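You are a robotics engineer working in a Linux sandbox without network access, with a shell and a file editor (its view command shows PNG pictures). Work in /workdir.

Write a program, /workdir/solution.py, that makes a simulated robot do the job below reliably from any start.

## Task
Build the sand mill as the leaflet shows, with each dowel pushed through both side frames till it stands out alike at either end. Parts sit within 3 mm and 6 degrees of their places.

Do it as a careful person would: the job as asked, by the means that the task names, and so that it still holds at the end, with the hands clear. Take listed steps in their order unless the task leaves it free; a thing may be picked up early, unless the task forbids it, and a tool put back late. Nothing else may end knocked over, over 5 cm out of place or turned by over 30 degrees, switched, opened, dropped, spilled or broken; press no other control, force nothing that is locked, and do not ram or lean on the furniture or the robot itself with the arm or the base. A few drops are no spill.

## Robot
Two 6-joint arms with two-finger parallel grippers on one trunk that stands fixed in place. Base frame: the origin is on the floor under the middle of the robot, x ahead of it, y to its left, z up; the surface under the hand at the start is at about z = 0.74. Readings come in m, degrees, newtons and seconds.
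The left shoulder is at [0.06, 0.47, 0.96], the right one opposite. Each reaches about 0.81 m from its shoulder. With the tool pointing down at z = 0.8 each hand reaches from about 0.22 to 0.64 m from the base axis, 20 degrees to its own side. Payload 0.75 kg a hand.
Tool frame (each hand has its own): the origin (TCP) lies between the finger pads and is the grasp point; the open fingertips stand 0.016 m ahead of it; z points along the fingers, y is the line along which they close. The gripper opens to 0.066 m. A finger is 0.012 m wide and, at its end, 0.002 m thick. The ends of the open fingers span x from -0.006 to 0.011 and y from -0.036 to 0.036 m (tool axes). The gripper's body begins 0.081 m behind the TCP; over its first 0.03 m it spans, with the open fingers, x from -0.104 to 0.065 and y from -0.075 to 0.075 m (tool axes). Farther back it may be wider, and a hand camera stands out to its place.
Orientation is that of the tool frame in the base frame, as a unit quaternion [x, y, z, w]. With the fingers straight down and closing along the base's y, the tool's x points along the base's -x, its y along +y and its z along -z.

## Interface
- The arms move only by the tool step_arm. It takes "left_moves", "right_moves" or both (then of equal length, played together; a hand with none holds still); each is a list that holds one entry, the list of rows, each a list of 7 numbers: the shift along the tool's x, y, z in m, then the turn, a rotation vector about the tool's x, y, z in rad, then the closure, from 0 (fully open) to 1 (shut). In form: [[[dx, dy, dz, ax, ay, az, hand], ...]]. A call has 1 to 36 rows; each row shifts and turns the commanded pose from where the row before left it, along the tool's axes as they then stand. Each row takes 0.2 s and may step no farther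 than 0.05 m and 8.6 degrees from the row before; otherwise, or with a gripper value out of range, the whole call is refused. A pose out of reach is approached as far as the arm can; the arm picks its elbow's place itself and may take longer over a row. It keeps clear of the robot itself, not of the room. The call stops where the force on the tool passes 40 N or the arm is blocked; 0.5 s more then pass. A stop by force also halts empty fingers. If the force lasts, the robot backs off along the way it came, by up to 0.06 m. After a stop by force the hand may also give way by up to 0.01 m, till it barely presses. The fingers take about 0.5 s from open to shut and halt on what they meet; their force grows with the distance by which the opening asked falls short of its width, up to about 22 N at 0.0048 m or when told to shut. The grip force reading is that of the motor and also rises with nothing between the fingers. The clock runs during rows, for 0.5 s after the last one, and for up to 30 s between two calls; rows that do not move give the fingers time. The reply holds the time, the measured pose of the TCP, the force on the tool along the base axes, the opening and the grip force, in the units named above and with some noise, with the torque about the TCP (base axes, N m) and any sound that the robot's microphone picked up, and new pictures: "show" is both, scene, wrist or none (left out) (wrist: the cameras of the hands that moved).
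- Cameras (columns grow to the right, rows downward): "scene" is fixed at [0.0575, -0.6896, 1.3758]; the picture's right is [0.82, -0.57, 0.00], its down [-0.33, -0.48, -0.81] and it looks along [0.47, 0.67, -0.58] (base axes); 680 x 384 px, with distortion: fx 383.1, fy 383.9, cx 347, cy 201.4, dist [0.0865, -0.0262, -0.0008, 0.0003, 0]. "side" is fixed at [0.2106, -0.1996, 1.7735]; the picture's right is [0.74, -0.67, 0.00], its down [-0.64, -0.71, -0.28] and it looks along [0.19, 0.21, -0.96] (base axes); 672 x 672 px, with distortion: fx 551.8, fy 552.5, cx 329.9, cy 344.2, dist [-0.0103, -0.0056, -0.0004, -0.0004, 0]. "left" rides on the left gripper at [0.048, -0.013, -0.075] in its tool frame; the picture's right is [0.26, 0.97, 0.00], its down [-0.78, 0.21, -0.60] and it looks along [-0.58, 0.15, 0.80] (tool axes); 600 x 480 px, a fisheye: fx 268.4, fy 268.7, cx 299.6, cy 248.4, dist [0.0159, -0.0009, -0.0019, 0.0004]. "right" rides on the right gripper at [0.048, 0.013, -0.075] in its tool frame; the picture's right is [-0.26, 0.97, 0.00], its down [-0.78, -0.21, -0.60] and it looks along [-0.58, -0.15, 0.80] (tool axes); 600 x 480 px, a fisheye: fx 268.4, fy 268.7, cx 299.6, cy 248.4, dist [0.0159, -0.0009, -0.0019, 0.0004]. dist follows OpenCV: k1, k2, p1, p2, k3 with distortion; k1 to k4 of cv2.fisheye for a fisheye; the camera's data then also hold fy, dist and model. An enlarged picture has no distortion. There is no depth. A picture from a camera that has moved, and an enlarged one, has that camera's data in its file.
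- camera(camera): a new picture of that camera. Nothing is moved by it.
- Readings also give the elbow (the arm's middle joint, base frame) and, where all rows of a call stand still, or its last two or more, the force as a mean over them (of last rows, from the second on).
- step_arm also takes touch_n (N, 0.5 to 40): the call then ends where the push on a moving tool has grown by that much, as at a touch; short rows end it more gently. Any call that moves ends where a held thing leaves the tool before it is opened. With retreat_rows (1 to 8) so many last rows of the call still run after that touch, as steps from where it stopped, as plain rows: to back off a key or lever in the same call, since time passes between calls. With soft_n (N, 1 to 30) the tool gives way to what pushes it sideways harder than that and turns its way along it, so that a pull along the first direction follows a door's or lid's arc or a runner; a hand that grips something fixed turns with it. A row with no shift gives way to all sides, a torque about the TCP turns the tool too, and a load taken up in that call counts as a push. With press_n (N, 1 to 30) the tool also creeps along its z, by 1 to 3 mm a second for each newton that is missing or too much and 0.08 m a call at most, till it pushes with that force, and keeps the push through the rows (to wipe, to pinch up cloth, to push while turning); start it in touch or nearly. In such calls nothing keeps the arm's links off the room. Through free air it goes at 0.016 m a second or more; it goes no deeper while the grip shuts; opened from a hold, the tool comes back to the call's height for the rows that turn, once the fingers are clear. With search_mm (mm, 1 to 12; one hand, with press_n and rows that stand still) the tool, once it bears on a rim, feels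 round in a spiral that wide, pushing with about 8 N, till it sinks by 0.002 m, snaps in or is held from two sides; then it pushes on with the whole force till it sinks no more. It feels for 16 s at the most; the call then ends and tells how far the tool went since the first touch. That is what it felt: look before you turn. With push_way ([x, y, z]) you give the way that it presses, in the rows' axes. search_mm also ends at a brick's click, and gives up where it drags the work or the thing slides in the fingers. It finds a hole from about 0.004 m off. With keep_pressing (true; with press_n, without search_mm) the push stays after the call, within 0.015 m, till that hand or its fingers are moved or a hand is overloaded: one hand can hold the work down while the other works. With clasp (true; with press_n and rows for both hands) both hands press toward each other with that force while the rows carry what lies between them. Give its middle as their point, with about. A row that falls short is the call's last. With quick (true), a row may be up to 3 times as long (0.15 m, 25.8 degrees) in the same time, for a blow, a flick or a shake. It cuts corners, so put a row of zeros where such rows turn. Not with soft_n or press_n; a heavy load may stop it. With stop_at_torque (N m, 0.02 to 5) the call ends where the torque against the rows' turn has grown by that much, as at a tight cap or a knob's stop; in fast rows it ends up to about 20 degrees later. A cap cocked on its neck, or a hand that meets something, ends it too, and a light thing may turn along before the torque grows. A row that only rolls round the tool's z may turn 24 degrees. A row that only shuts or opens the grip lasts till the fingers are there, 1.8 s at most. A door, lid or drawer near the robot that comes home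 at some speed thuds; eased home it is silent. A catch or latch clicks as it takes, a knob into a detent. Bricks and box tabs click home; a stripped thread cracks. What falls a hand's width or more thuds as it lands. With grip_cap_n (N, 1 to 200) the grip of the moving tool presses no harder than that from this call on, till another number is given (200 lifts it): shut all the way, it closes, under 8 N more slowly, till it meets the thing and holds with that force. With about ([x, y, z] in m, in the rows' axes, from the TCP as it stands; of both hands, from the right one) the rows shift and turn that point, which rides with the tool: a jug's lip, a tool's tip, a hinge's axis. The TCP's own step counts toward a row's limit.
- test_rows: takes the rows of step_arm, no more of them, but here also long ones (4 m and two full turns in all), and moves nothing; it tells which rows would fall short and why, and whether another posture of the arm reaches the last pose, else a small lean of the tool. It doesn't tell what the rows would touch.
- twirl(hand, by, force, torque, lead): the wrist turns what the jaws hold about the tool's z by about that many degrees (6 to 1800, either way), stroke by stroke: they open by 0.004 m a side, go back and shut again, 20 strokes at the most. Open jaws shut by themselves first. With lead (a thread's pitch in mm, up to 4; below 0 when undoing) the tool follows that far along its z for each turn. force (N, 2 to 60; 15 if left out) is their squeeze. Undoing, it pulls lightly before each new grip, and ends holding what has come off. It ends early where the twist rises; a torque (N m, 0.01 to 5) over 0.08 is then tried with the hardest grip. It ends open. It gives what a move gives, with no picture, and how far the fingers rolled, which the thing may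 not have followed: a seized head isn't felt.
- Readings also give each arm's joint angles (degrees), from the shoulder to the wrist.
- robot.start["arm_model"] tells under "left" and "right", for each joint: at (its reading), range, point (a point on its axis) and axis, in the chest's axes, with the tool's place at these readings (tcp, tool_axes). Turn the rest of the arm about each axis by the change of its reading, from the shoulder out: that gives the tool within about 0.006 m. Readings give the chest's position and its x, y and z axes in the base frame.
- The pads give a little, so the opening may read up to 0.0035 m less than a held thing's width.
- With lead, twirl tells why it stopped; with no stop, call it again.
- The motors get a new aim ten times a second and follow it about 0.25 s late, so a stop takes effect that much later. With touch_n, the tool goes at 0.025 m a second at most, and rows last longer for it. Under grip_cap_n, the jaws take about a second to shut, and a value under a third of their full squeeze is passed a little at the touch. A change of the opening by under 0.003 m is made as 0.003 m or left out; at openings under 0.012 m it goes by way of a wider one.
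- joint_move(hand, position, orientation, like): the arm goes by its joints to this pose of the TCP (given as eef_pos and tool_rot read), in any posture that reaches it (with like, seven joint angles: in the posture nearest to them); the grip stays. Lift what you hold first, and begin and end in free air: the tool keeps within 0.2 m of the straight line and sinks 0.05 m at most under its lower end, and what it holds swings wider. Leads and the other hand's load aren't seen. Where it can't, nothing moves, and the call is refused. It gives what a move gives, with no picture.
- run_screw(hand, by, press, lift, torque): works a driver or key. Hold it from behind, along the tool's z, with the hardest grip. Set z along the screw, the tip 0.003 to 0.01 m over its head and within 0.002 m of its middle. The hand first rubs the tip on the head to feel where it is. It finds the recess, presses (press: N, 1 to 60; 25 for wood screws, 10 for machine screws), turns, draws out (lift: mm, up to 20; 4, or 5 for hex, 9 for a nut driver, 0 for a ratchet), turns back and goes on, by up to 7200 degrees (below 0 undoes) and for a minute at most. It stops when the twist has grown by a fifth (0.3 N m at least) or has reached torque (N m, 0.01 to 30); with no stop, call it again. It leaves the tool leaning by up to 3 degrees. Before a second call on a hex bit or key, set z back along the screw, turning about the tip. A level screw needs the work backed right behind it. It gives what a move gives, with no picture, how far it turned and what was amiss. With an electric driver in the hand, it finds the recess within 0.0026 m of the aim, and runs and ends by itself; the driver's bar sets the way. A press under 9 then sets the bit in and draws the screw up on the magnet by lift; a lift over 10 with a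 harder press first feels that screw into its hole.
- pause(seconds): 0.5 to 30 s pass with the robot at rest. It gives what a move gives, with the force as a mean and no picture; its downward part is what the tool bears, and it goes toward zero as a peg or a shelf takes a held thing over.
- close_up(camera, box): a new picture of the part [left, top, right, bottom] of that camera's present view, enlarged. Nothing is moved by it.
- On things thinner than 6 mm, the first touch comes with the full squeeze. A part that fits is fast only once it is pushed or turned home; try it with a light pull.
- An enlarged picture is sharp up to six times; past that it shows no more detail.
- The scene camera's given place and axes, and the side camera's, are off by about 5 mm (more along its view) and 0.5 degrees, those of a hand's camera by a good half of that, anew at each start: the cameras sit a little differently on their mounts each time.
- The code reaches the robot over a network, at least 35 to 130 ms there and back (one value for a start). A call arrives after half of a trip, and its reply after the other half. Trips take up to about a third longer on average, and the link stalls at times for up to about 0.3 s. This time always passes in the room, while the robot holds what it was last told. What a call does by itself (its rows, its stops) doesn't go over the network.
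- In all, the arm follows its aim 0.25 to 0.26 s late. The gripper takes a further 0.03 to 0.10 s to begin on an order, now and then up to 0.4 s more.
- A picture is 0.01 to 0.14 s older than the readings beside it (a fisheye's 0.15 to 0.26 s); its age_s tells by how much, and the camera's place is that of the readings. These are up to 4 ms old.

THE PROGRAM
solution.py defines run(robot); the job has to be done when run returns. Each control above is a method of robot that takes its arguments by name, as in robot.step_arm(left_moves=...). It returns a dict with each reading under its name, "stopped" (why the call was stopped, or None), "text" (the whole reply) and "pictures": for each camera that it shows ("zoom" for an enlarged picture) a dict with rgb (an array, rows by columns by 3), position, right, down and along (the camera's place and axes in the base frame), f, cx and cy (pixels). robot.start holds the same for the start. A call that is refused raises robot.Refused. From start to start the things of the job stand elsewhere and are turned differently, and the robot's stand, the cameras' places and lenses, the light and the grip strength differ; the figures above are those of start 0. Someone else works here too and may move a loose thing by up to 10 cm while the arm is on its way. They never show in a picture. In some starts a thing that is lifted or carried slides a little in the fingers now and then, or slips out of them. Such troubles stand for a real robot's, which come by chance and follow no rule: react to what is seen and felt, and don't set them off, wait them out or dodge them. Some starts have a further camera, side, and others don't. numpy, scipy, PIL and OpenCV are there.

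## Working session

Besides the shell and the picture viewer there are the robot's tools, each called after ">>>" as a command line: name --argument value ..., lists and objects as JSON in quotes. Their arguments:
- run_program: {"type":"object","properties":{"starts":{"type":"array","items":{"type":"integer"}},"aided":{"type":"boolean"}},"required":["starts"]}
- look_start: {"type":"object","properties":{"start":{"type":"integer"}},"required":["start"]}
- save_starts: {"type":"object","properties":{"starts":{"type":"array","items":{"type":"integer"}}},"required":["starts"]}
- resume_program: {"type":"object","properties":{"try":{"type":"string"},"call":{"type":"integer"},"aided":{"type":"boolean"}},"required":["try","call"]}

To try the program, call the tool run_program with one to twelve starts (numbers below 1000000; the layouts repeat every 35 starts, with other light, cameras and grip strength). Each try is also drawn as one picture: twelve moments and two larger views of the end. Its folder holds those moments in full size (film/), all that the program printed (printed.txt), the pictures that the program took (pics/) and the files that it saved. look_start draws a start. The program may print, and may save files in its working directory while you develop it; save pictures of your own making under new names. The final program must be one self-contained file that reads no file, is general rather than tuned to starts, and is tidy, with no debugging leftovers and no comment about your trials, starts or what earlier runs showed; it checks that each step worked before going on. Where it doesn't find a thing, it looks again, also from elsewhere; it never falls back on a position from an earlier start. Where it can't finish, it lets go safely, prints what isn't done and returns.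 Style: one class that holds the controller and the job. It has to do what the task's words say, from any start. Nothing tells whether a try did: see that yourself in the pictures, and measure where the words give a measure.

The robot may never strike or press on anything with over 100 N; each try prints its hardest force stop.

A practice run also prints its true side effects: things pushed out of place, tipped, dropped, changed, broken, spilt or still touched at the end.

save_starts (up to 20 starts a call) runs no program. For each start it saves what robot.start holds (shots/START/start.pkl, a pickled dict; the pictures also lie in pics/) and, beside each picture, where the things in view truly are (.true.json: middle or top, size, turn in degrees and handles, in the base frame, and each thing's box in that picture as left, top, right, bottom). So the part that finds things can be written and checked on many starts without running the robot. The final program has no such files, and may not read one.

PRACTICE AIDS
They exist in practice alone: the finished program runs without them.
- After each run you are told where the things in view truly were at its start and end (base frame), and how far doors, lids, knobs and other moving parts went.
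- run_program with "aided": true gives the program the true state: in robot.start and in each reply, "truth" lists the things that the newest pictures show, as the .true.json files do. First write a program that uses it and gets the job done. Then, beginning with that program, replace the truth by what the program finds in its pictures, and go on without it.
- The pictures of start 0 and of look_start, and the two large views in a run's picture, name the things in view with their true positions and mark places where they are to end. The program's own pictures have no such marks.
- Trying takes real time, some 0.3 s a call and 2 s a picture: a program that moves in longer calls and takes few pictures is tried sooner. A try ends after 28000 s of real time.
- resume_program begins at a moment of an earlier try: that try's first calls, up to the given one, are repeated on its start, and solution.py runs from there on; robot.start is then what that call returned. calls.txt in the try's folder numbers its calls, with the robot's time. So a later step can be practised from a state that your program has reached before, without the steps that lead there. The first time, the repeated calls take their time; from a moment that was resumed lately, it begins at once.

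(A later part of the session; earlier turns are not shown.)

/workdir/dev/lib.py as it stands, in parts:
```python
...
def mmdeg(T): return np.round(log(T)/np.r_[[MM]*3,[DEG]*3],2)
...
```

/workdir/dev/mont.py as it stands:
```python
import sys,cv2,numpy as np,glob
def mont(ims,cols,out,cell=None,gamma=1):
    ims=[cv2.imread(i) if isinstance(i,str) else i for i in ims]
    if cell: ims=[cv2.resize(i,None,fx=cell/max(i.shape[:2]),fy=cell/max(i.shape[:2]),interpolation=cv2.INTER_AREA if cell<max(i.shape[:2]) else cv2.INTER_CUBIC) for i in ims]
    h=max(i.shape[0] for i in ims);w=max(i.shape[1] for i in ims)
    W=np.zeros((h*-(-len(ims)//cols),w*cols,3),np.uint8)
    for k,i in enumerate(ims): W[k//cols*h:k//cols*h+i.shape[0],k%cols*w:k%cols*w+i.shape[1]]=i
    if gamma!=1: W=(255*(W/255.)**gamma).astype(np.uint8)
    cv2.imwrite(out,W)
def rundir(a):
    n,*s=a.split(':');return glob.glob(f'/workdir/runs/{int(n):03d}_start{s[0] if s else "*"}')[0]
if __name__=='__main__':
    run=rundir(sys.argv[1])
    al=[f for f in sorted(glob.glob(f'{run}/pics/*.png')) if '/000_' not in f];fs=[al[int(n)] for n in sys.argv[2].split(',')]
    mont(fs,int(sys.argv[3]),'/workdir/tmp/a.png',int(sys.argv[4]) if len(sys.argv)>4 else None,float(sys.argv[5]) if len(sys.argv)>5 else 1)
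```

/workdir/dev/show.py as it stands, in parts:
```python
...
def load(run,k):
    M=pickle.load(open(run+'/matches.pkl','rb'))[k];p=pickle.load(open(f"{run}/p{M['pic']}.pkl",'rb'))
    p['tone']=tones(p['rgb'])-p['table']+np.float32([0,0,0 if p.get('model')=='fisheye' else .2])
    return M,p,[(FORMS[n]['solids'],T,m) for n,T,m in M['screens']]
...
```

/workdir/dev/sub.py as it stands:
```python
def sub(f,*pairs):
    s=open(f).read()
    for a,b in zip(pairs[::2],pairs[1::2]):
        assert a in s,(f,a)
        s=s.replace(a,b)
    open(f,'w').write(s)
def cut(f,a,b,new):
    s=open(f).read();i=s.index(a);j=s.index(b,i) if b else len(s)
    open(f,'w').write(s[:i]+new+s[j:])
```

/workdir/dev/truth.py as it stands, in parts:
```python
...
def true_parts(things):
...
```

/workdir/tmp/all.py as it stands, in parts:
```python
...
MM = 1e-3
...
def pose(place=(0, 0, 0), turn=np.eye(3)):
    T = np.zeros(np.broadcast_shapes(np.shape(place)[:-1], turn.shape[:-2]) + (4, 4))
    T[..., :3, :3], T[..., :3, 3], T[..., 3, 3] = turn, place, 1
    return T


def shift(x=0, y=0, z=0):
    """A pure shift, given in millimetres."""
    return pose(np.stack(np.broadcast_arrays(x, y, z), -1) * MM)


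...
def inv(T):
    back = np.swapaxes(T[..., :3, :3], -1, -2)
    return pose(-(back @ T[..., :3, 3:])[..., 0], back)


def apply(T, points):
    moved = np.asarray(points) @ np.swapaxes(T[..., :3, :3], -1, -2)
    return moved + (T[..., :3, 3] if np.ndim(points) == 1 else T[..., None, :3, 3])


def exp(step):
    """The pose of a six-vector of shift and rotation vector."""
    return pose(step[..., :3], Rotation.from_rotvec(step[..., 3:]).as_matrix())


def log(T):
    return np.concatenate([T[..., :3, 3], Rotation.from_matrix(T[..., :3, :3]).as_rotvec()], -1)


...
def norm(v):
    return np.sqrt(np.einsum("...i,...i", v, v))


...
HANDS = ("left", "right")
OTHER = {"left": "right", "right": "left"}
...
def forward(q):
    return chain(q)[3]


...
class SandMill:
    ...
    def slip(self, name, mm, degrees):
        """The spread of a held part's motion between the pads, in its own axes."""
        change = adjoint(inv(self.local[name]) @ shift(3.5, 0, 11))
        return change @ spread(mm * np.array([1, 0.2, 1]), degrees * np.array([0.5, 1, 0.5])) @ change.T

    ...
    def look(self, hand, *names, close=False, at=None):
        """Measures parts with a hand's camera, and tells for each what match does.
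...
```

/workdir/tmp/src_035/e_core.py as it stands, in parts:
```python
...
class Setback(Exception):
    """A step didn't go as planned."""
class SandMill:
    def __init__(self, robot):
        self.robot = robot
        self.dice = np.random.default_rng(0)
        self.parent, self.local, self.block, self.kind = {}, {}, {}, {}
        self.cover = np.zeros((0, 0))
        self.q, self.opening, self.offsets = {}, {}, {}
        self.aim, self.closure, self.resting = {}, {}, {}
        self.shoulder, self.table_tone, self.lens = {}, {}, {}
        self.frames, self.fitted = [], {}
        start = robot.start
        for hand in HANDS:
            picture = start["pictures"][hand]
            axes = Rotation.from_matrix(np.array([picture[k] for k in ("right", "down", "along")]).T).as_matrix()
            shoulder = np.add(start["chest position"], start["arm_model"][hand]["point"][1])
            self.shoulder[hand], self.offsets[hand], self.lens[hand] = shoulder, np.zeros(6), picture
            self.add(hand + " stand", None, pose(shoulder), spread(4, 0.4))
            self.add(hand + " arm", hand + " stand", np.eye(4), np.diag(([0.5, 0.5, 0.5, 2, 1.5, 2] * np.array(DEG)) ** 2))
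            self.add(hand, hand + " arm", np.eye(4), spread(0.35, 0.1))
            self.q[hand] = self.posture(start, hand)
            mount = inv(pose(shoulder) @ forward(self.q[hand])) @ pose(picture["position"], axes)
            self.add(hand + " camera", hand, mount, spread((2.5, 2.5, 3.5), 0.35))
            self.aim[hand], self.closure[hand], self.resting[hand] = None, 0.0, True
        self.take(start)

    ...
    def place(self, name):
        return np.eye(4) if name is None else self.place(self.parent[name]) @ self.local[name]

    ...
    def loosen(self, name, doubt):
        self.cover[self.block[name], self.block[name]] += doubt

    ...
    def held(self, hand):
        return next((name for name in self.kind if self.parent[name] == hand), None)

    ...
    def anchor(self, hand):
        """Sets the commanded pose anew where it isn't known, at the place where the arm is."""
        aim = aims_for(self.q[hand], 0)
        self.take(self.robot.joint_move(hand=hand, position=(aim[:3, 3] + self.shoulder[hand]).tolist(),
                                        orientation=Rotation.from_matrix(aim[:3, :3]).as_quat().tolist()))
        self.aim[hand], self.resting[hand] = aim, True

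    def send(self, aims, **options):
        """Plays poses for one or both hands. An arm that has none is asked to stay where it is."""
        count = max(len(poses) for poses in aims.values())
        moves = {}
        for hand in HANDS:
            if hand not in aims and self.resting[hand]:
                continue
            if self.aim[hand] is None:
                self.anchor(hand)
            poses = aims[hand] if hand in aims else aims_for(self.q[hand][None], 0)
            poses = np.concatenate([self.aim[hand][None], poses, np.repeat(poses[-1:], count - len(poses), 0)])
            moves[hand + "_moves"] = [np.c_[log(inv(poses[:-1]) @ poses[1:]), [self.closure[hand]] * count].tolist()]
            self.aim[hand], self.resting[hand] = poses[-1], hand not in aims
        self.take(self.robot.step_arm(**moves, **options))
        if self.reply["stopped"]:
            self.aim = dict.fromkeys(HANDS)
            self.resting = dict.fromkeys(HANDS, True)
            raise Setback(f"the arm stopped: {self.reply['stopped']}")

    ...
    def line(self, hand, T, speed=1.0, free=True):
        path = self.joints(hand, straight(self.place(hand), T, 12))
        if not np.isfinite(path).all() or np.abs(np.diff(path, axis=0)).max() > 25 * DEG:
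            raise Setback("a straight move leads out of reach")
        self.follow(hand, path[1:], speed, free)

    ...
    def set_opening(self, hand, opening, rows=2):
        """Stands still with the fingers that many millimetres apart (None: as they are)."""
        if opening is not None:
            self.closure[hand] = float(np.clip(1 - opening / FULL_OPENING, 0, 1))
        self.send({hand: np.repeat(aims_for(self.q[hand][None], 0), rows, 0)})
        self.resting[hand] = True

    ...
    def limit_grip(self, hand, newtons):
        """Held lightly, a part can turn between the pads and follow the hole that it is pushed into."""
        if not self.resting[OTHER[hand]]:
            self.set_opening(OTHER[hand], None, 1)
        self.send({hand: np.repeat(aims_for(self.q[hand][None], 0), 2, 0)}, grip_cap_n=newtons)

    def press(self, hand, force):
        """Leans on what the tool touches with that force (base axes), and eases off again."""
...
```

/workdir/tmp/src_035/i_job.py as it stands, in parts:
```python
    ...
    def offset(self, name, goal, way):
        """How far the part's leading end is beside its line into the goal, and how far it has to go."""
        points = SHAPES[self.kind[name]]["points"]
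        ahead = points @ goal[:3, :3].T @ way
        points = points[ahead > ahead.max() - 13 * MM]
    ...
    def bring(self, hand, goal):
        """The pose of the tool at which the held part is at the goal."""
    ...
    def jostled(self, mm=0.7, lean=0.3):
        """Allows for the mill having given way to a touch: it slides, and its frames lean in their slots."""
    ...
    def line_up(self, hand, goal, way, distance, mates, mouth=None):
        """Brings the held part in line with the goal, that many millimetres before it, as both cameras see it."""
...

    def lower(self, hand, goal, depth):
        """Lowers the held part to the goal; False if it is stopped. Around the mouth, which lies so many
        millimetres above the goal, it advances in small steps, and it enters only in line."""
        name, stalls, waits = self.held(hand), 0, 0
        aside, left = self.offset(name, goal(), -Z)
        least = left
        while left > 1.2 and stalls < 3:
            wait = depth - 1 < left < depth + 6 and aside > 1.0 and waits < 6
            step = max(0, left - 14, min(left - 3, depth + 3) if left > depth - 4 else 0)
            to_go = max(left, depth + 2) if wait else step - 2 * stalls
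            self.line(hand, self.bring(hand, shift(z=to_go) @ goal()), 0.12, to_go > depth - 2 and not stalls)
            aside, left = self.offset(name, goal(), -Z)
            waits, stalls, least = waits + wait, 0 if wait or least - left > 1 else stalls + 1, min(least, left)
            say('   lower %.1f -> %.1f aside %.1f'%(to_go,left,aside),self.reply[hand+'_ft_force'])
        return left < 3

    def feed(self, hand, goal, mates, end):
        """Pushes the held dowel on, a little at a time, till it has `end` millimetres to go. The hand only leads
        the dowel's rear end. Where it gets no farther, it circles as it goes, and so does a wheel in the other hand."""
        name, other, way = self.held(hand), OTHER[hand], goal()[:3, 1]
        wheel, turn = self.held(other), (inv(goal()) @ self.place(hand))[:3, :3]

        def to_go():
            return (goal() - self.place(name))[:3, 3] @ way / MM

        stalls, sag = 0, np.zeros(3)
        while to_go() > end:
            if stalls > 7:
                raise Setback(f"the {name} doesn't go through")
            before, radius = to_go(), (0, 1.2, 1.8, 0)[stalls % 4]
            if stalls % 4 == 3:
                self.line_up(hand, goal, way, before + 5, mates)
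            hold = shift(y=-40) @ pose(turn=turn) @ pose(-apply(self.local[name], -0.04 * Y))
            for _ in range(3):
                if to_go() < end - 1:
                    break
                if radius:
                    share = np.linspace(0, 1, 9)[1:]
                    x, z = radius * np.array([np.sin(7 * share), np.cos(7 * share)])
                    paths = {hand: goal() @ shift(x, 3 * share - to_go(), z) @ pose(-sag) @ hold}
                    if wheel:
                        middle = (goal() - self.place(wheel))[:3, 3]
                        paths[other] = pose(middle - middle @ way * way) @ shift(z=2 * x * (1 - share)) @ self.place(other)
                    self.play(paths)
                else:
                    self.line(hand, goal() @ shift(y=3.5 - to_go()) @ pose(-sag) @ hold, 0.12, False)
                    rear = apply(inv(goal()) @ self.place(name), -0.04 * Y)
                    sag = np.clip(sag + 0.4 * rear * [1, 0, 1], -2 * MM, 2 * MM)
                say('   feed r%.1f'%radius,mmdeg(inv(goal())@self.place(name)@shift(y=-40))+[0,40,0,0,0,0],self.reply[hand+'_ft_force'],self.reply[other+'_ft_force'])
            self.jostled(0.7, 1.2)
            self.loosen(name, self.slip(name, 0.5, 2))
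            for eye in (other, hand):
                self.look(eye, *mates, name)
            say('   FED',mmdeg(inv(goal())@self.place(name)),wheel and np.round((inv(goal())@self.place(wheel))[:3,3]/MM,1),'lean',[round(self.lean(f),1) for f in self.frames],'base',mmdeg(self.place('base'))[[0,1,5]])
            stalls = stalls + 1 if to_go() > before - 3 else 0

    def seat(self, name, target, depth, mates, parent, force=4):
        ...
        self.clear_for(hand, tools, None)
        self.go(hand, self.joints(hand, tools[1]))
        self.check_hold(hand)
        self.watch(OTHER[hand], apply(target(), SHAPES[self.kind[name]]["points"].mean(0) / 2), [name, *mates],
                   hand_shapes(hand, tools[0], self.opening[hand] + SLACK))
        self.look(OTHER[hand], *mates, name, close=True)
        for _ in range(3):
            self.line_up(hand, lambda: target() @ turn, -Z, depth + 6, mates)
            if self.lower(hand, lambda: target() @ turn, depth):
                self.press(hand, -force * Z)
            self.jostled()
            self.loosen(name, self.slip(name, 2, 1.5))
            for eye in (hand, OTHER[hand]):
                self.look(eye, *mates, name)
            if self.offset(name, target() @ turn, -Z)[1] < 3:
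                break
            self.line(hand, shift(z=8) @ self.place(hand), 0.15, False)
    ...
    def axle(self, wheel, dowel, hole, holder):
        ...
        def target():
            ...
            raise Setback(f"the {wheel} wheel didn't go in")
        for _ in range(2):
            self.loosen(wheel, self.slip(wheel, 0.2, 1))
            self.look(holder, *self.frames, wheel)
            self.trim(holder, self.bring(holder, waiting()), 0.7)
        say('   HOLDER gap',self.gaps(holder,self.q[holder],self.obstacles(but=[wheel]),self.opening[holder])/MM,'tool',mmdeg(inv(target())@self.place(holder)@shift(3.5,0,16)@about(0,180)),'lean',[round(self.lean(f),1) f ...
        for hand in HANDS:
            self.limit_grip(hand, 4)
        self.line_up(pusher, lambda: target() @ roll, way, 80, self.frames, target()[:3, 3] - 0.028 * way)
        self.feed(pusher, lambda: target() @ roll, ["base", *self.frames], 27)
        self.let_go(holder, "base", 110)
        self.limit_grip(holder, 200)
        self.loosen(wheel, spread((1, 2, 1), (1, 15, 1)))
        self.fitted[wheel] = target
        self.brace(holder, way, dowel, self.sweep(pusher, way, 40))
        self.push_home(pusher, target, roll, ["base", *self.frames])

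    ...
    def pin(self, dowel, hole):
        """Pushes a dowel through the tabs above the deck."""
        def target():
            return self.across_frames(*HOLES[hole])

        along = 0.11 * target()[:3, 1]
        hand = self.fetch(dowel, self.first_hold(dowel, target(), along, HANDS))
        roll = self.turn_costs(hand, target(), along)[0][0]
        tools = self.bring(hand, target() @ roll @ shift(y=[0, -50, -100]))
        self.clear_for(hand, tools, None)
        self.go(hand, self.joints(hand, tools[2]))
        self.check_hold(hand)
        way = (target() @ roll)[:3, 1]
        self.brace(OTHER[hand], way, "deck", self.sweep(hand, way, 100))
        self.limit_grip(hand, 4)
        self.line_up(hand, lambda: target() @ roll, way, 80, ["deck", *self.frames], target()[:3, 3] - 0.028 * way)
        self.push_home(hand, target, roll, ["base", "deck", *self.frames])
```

```bash
cd /workdir && python3 - <<'E'
import sys;sys.path.insert(0,'dev')
from sub import *
f='src/i_job.py'
cut(f,'    def lower(','    def feed(','''    def advance(self, hand, goal, depth, way=-Z):
        """Moves the held part that way to the goal; False if it is stopped. Around the mouth, which lies so many
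        millimetres before the goal, it goes in small steps, and it enters only in line."""
        name, stalls, waits = self.held(hand), 0, 0
        aside, left = self.offset(name, goal(), way)
        least = left
        while left > 1.2 and stalls < 3:
            wait = depth - 1 < left < depth + 6 and aside > 1.0 and waits < 6
            step = max(0, left - 14, min(left - 3, depth + 3) if left > depth - 4 else 0)
            to_go = max(left, depth + 2) if wait else step - 2 * stalls
            self.line(hand, self.bring(hand, pose(-to_go * MM * way) @ goal()), 0.12, to_go > depth - 2 and not stalls)
            aside, left = self.offset(name, goal(), way)
            waits, stalls, least = waits + wait, 0 if wait or least - left > 1 else stalls + 1, min(least, left)
            say('   advance %.1f -> %.1f aside %.1f'%(to_go,left,aside),self.reply[hand+'_ft_force'])
        return left < 3

    def enter(self, hand, goal, mates):
        """Brings the held dowel's tip into the hole of the nearer frame."""
        name, way = self.held(hand), goal()[:3, 1]
        for _ in range(5):
            self.line_up(hand, goal, way, 81, mates, apply(goal(), -0.028 * Y))
            self.advance(hand, lambda: goal() @ shift(y=-70.5), 5.5, way)
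            self.jostled(0.7, 1.2)
            self.loosen(name, self.slip(name, 0.5, 2))
            for eye in (OTHER[hand], hand):
                self.look(eye, *mates, name)
            say('   ENTERED',self.offset(name, goal(), way))
            if self.offset(name, goal(), way)[1] < 73.5:
                return
        raise Setback(f"the {name} doesn't find its hole")

''')
sub(f,'self.lower(','self.advance(',
'''        self.line_up(pusher, lambda: target() @ roll, way, 80, self.frames, target()[:3, 3] - 0.028 * way)
''','''        self.enter(pusher, lambda: target() @ roll, self.frames)
''','''        self.line_up(hand, lambda: target() @ roll, way, 80, ["deck", *self.frames], target()[:3, 3] - 0.028 * way)
''','''        self.enter(hand, lambda: target() @ roll, ["deck", *self.frames])
''','''            if stalls % 4 == 3:
                self.line_up(hand, goal, way, before + 5, mates)
''','''            if wheel and before > 60 and norm(aside()) > 0.9 * MM:
                self.line(other, pose(aside()) @ self.place(other), 0.12, False)
''','''(0, 1.2, 1.8, 0)[stalls % 4]''','''(0, 1.2, 1.8, 2.4)[stalls % 4]''',
'''        stalls, sag = 0''','''        def aside():
            rest = (goal() - self.place(wheel))[:3, 3]
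            return rest - rest @ way * way

        stalls, sag = 0''',
'''                        middle = (goal() - self.place(wheel))[:3, 3]
                        paths[other] = pose(middle - middle @ way * way) @ shift(z=2 * x * (1 - share)) @ self.place(other)
''','''                        paths[other] = pose(aside()) @ shift(z=2 * x * (1 - share)) @ self.place(other)
''',
'''                    paths = {hand: goal() @ shift(x, 3 * share - to_go(), z) @ pose(-sag) @ hold}
''','''                    self.line(hand, goal() @ shift(y=-1.5 - to_go()) @ pose(-sag) @ hold, 0.12, False)
                    paths = {hand: goal() @ shift(x, 4 * share - to_go(), z) @ pose(-sag) @ hold}
''','sag + 0.4 * rear','sag + 0.3 * rear')
f='src/e_core.py'
sub(f,'''self.closure[hand], self.resting[hand] = None, 0.0, True''','''self.closure[hand], self.resting[hand] = None, 0.0, self.q[hand]''',
'''        self.aim[hand], self.resting[hand] = aim, True''','''        self.aim[hand], self.resting[hand] = aim, self.q[hand]''',
'''An arm that has none is asked to stay where it is."""''','''An arm that has none is asked to stay where it is;
        if it creeps away from there, its commanded pose must lie farther that way."""''',
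'''            if hand not in aims and self.resting[hand]:
                continue
''','''            if hand not in aims and self.resting[hand] is not None:
                creep = log(inv(forward(self.resting[hand])) @ forward(self.q[hand]))
                if options or self.aim[hand] is None or norm(creep[:3]) < 0.7 * MM:
                    continue
                self.aim[hand] = self.aim[hand] @ exp(creep * 1.5 * MM / norm(creep[:3]))
                say('   creep',hand,creep[:3]/MM)
''','poses[-1], hand not in aims','poses[-1], None if hand in aims else self.q[hand]',
'''            self.resting = dict.fromkeys(HANDS, True)''','''            self.resting = dict(self.q)''',
'''        self.resting[hand] = True''','''        self.resting[hand] = self.q[hand]''',
'''        if not self.resting[OTHER[hand]]:''','''        if self.resting[OTHER[hand]] is None:''',
'''grip_cap_n=newtons)
''','''grip_cap_n=newtons)
        self.resting[hand] = self.q[hand]
''')
E
rm -rf runs/02[0-9]_* runs/031_* runs/033_* runs/034_*; cat tmp/s1.py dev/x_survey.py dev/truth.py; python3 - <<'E'
import cv2
im=cv2.imread('/workdir/tmp/layouts.png');print(im.shape)
E
```

```text
exec(open('/workdir/dev/lib.py').read())
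def load(s,verbose=False):
    L=pickle.load(open(f'/workdir/runs/015_start{s}/log.pkl','rb'))
    m=SandMill(FakeRobot(L['start']))
    for k,(kind,T) in enumerate(true_parts(layout_things(s))):
        m.add(f'{kind}{k}',None,T,spread((.4,.4,.3),(.1,.1,.4)) if kind!='red' else spread(.5,(.3,15,.5)),kind)
    pics=[]
    for p in L['pics']:
        set_q(m,p['q'],p['opening']);P=m.develop(p['hand'],p);h=p['hand']
        out=[]
        for name in sorted(m.kind,key=lambda n:['base','deck','frame','tray'].index(m.kind[n]) if m.kind[n] in['base','deck','frame','tray'] else 9):
            if m.kind[name] in('red','yellow'):
                pt=apply(inv(m.place(h+' camera')),m.place(name)[:3,3])
                if in_view(P,pt) and not hidden(pt[None],m.screens(h,m.place(h+' camera'),[name]))[0]:
                    u=project(P,pt).astype(int);t=P['tone'][u[1]-3:u[1]+4,u[0]-3:u[0]+4]
                    m.kind[name]='red' if likeness(t,RED).mean()>likeness(t,YELLOW).mean() else 'yellow'
            r=m.match(P,name);f=m.last_fit
            if r is not None: out.append(f"{name}{'' if r else '!'} {f['share']:.2f}/{f['count']}/{f['surprise']:.0f}")
        if verbose: print(h,np.round(table_tone(p,tones(p['rgb']),m.place(h+' camera')),2),*out,sep='  ')
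        pics.append((p,P))
    return m,pics
if __name__=='__main__':
    for s in sys.argv[1:]:
        m,pics=load(int(s),True);print({h:np.round(m.offsets[h]/DEG,1) for h in HANDS})
def run(robot):
    import pickle
    m=SandMill(robot);L=[];T0=robot.start['truth']
    def go(h,T):
        q=m.joints(h,T);assert np.isfinite(strain(q)),np.degrees(q)
        m.follow(h,between(m.q[h],q,20)[1:])
    def snap(h):
        p=dict(robot.camera(camera=h)['pictures'][h]);p.update(hand=h,q=dict(m.q),opening=dict(m.opening));L.append(p)
    for h in HANDS:
        T=m.place(h).copy();T[2,3]=max(T[2,3],1.06);m.line(h,T)
    park={h:pose((.25,.52*SIDE[h],1.12))@pointing(0,20,180) for h in HANDS}
    go('right',park['right'])
    for h in HANDS:
        s=SIDE[h]
        for (x,y,z),(az,tilt,roll) in(((.36,.06,1.08),(0,12,180)),((.36,.06,1.10),(0,42,180)),((.38,.36,1.10),(-10,42,180)),((.36,.36,1.08),(-10,12,180))):
            go(h,pose((x,y*s,z))@pointing(az*s,tilt,roll));snap(h)
        go(h,park[h])
    errs=[]
    h='right';T=pose((.4,-.3,1.0))@pointing(30,10,150);go(h,T)
    for k in range(10):
        G=T@exp(m.dice.normal(0,1,6)*np.r_[[.002]*3,[.01]*3]);m.trim(h,G);errs.append(log(inv(G)@m.place(h))/np.r_[[MM]*3,[DEG]*3])
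    print(np.round(np.sqrt(np.mean(np.square(errs[3:]),0)),2),np.round(m.extra_sag[h]/DEG,2),np.round(m.extra_band[h]/DEG,2))
    start={k:v for k,v in robot.start.items()};start['pictures']={h:start['pictures'][h] for h in HANDS}
    pickle.dump(dict(start=start,pics=L,truth=T0+m.reply['truth']),open('log.pkl','wb'))
TRUE_KINDS={'mill base':('base',9),'catch tray':('tray',-13.5),'side frame':('frame',-78),'paddle wheel':('red',0),'dowel':('dowel',0),'top deck':('deck',-3),
 'sand hopper':('hopper',-22),'sand sieve':('sieve',-10.5),'frame rack':('rack',-9),'wheel cradle':('cradle',-5),'dowel rest':('rest',-8),'deck rest':('prop',-6)}
def true_parts(things):
    out=[];seen=set()
    for t in things:
        key=(t['name'],tuple(t['centre']))
        if key in seen or t['name'] not in TRUE_KINDS: continue
        seen.add(key);kind,dz=TRUE_KINDS[t['name']]
        if kind not in SHAPES: continue
        T=pose(t['centre'])@about(2,t['yaw'])@shift(z=dz)
        if kind in('tray','hopper','sieve','rack','cradle','rest','prop') and abs(T[2,3]-.74)<.002: T[2,3]=.74
        out.append((kind,T))
    return out
(1250, 1890, 3)
```

View /workdir/tmp/layouts.png

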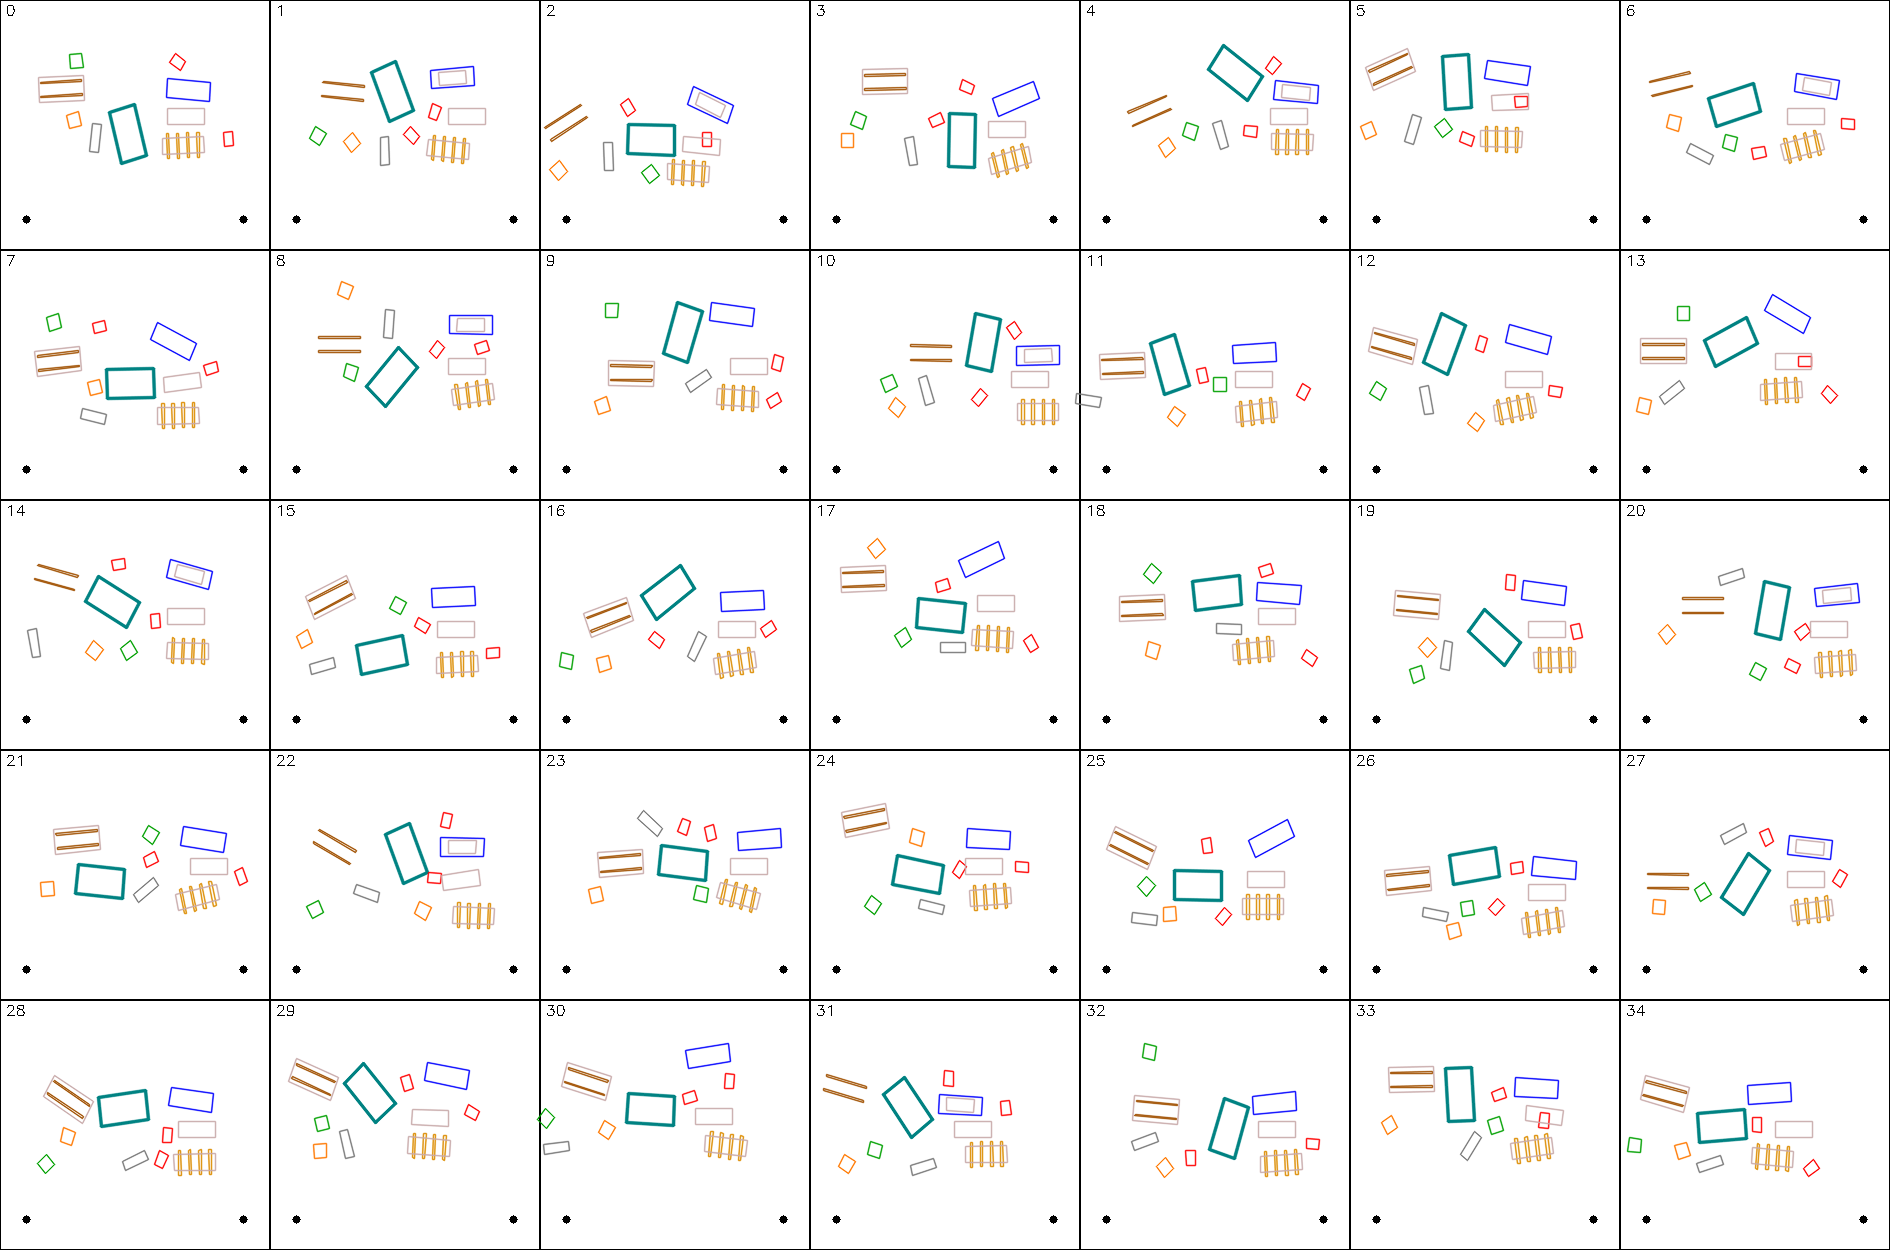

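```bash
cd /workdir; ls runs | grep 015 | tr '\n' ' '; python3 - <<'E'
exec(open('/workdir/dev/lib.py').read())
L=pickle.load(open('/workdir/runs/015_start5/log.pkl','rb'))
mont([L['pics'][k]['rgb'][:,:,::-1] for k in(0,3,4,7)],2,'/workdir/tmp/a.png',640,.8)
import collections
out=[]
for s in range(35):
    P=true_parts(layout_things(s));d=collections.defaultdict(list)
    for k,T in P: d[k].append(T)
    o=[]
    if d['rack']: o+=[mmdeg(inv(d['rack'][0])@T)[[0,1,2,5]].round() for T in d['frame']]
    if d['prop']: o+=[mmdeg(inv(d['prop'][0])@d['deck'][0])[[0,1,2,5]].round()]
    o+=[np.abs([mmdeg(inv(d['rest'][0])@T)[[1,5]] for T in d['dowel']]).max(0).round(),[round(T[2,3]/MM) for T in d['red']]]
    lf=[t for t in layout_things(s) if t['name']=='leaflet']
    if s<9: print(s,*o,lf and (lf[0]['centre'],lf[0]['yaw']))
    out.append(o)
print(sorted(set(z for o in out for z in o[-1])))
E
```

```text
015_start0 015_start1 015_start10 015_start11 015_start2 015_start3 015_start4 015_start5 015_start6 015_start7 015_start8 015_start9 0 [-1. 27. 18.  0.] [ -0. -27.  18.   0.] [0. 0.] [768, 768] []
1 [ 0.  0. 12.  0.] [0. 0.] [768, 768] []
2 [ 0.  0. 12.  0.] [1. 0.] [772, 768] []
3 [ 0. 27. 18.  0.] [  1. -27.  18.   0.] [0. 0.] [768, 768] []
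4 [ 0.  0. 12.  0.] [1. 0.] [768, 768] []
5 [ 0. 27. 18.  0.] [ -0. -27.  18.   0.] [1. 0.] [768, 772] []
6 [ 0.  0. 12.  0.] [1. 0.] [768, 768] []
7 [-0. 27. 18.  0.] [  0. -27.  18.   0.] [1. 0.] [768, 769] []
8 [ 0.  0. 12.  0.] [1. 0.] [768, 768] []
[768, 769, 772]
```

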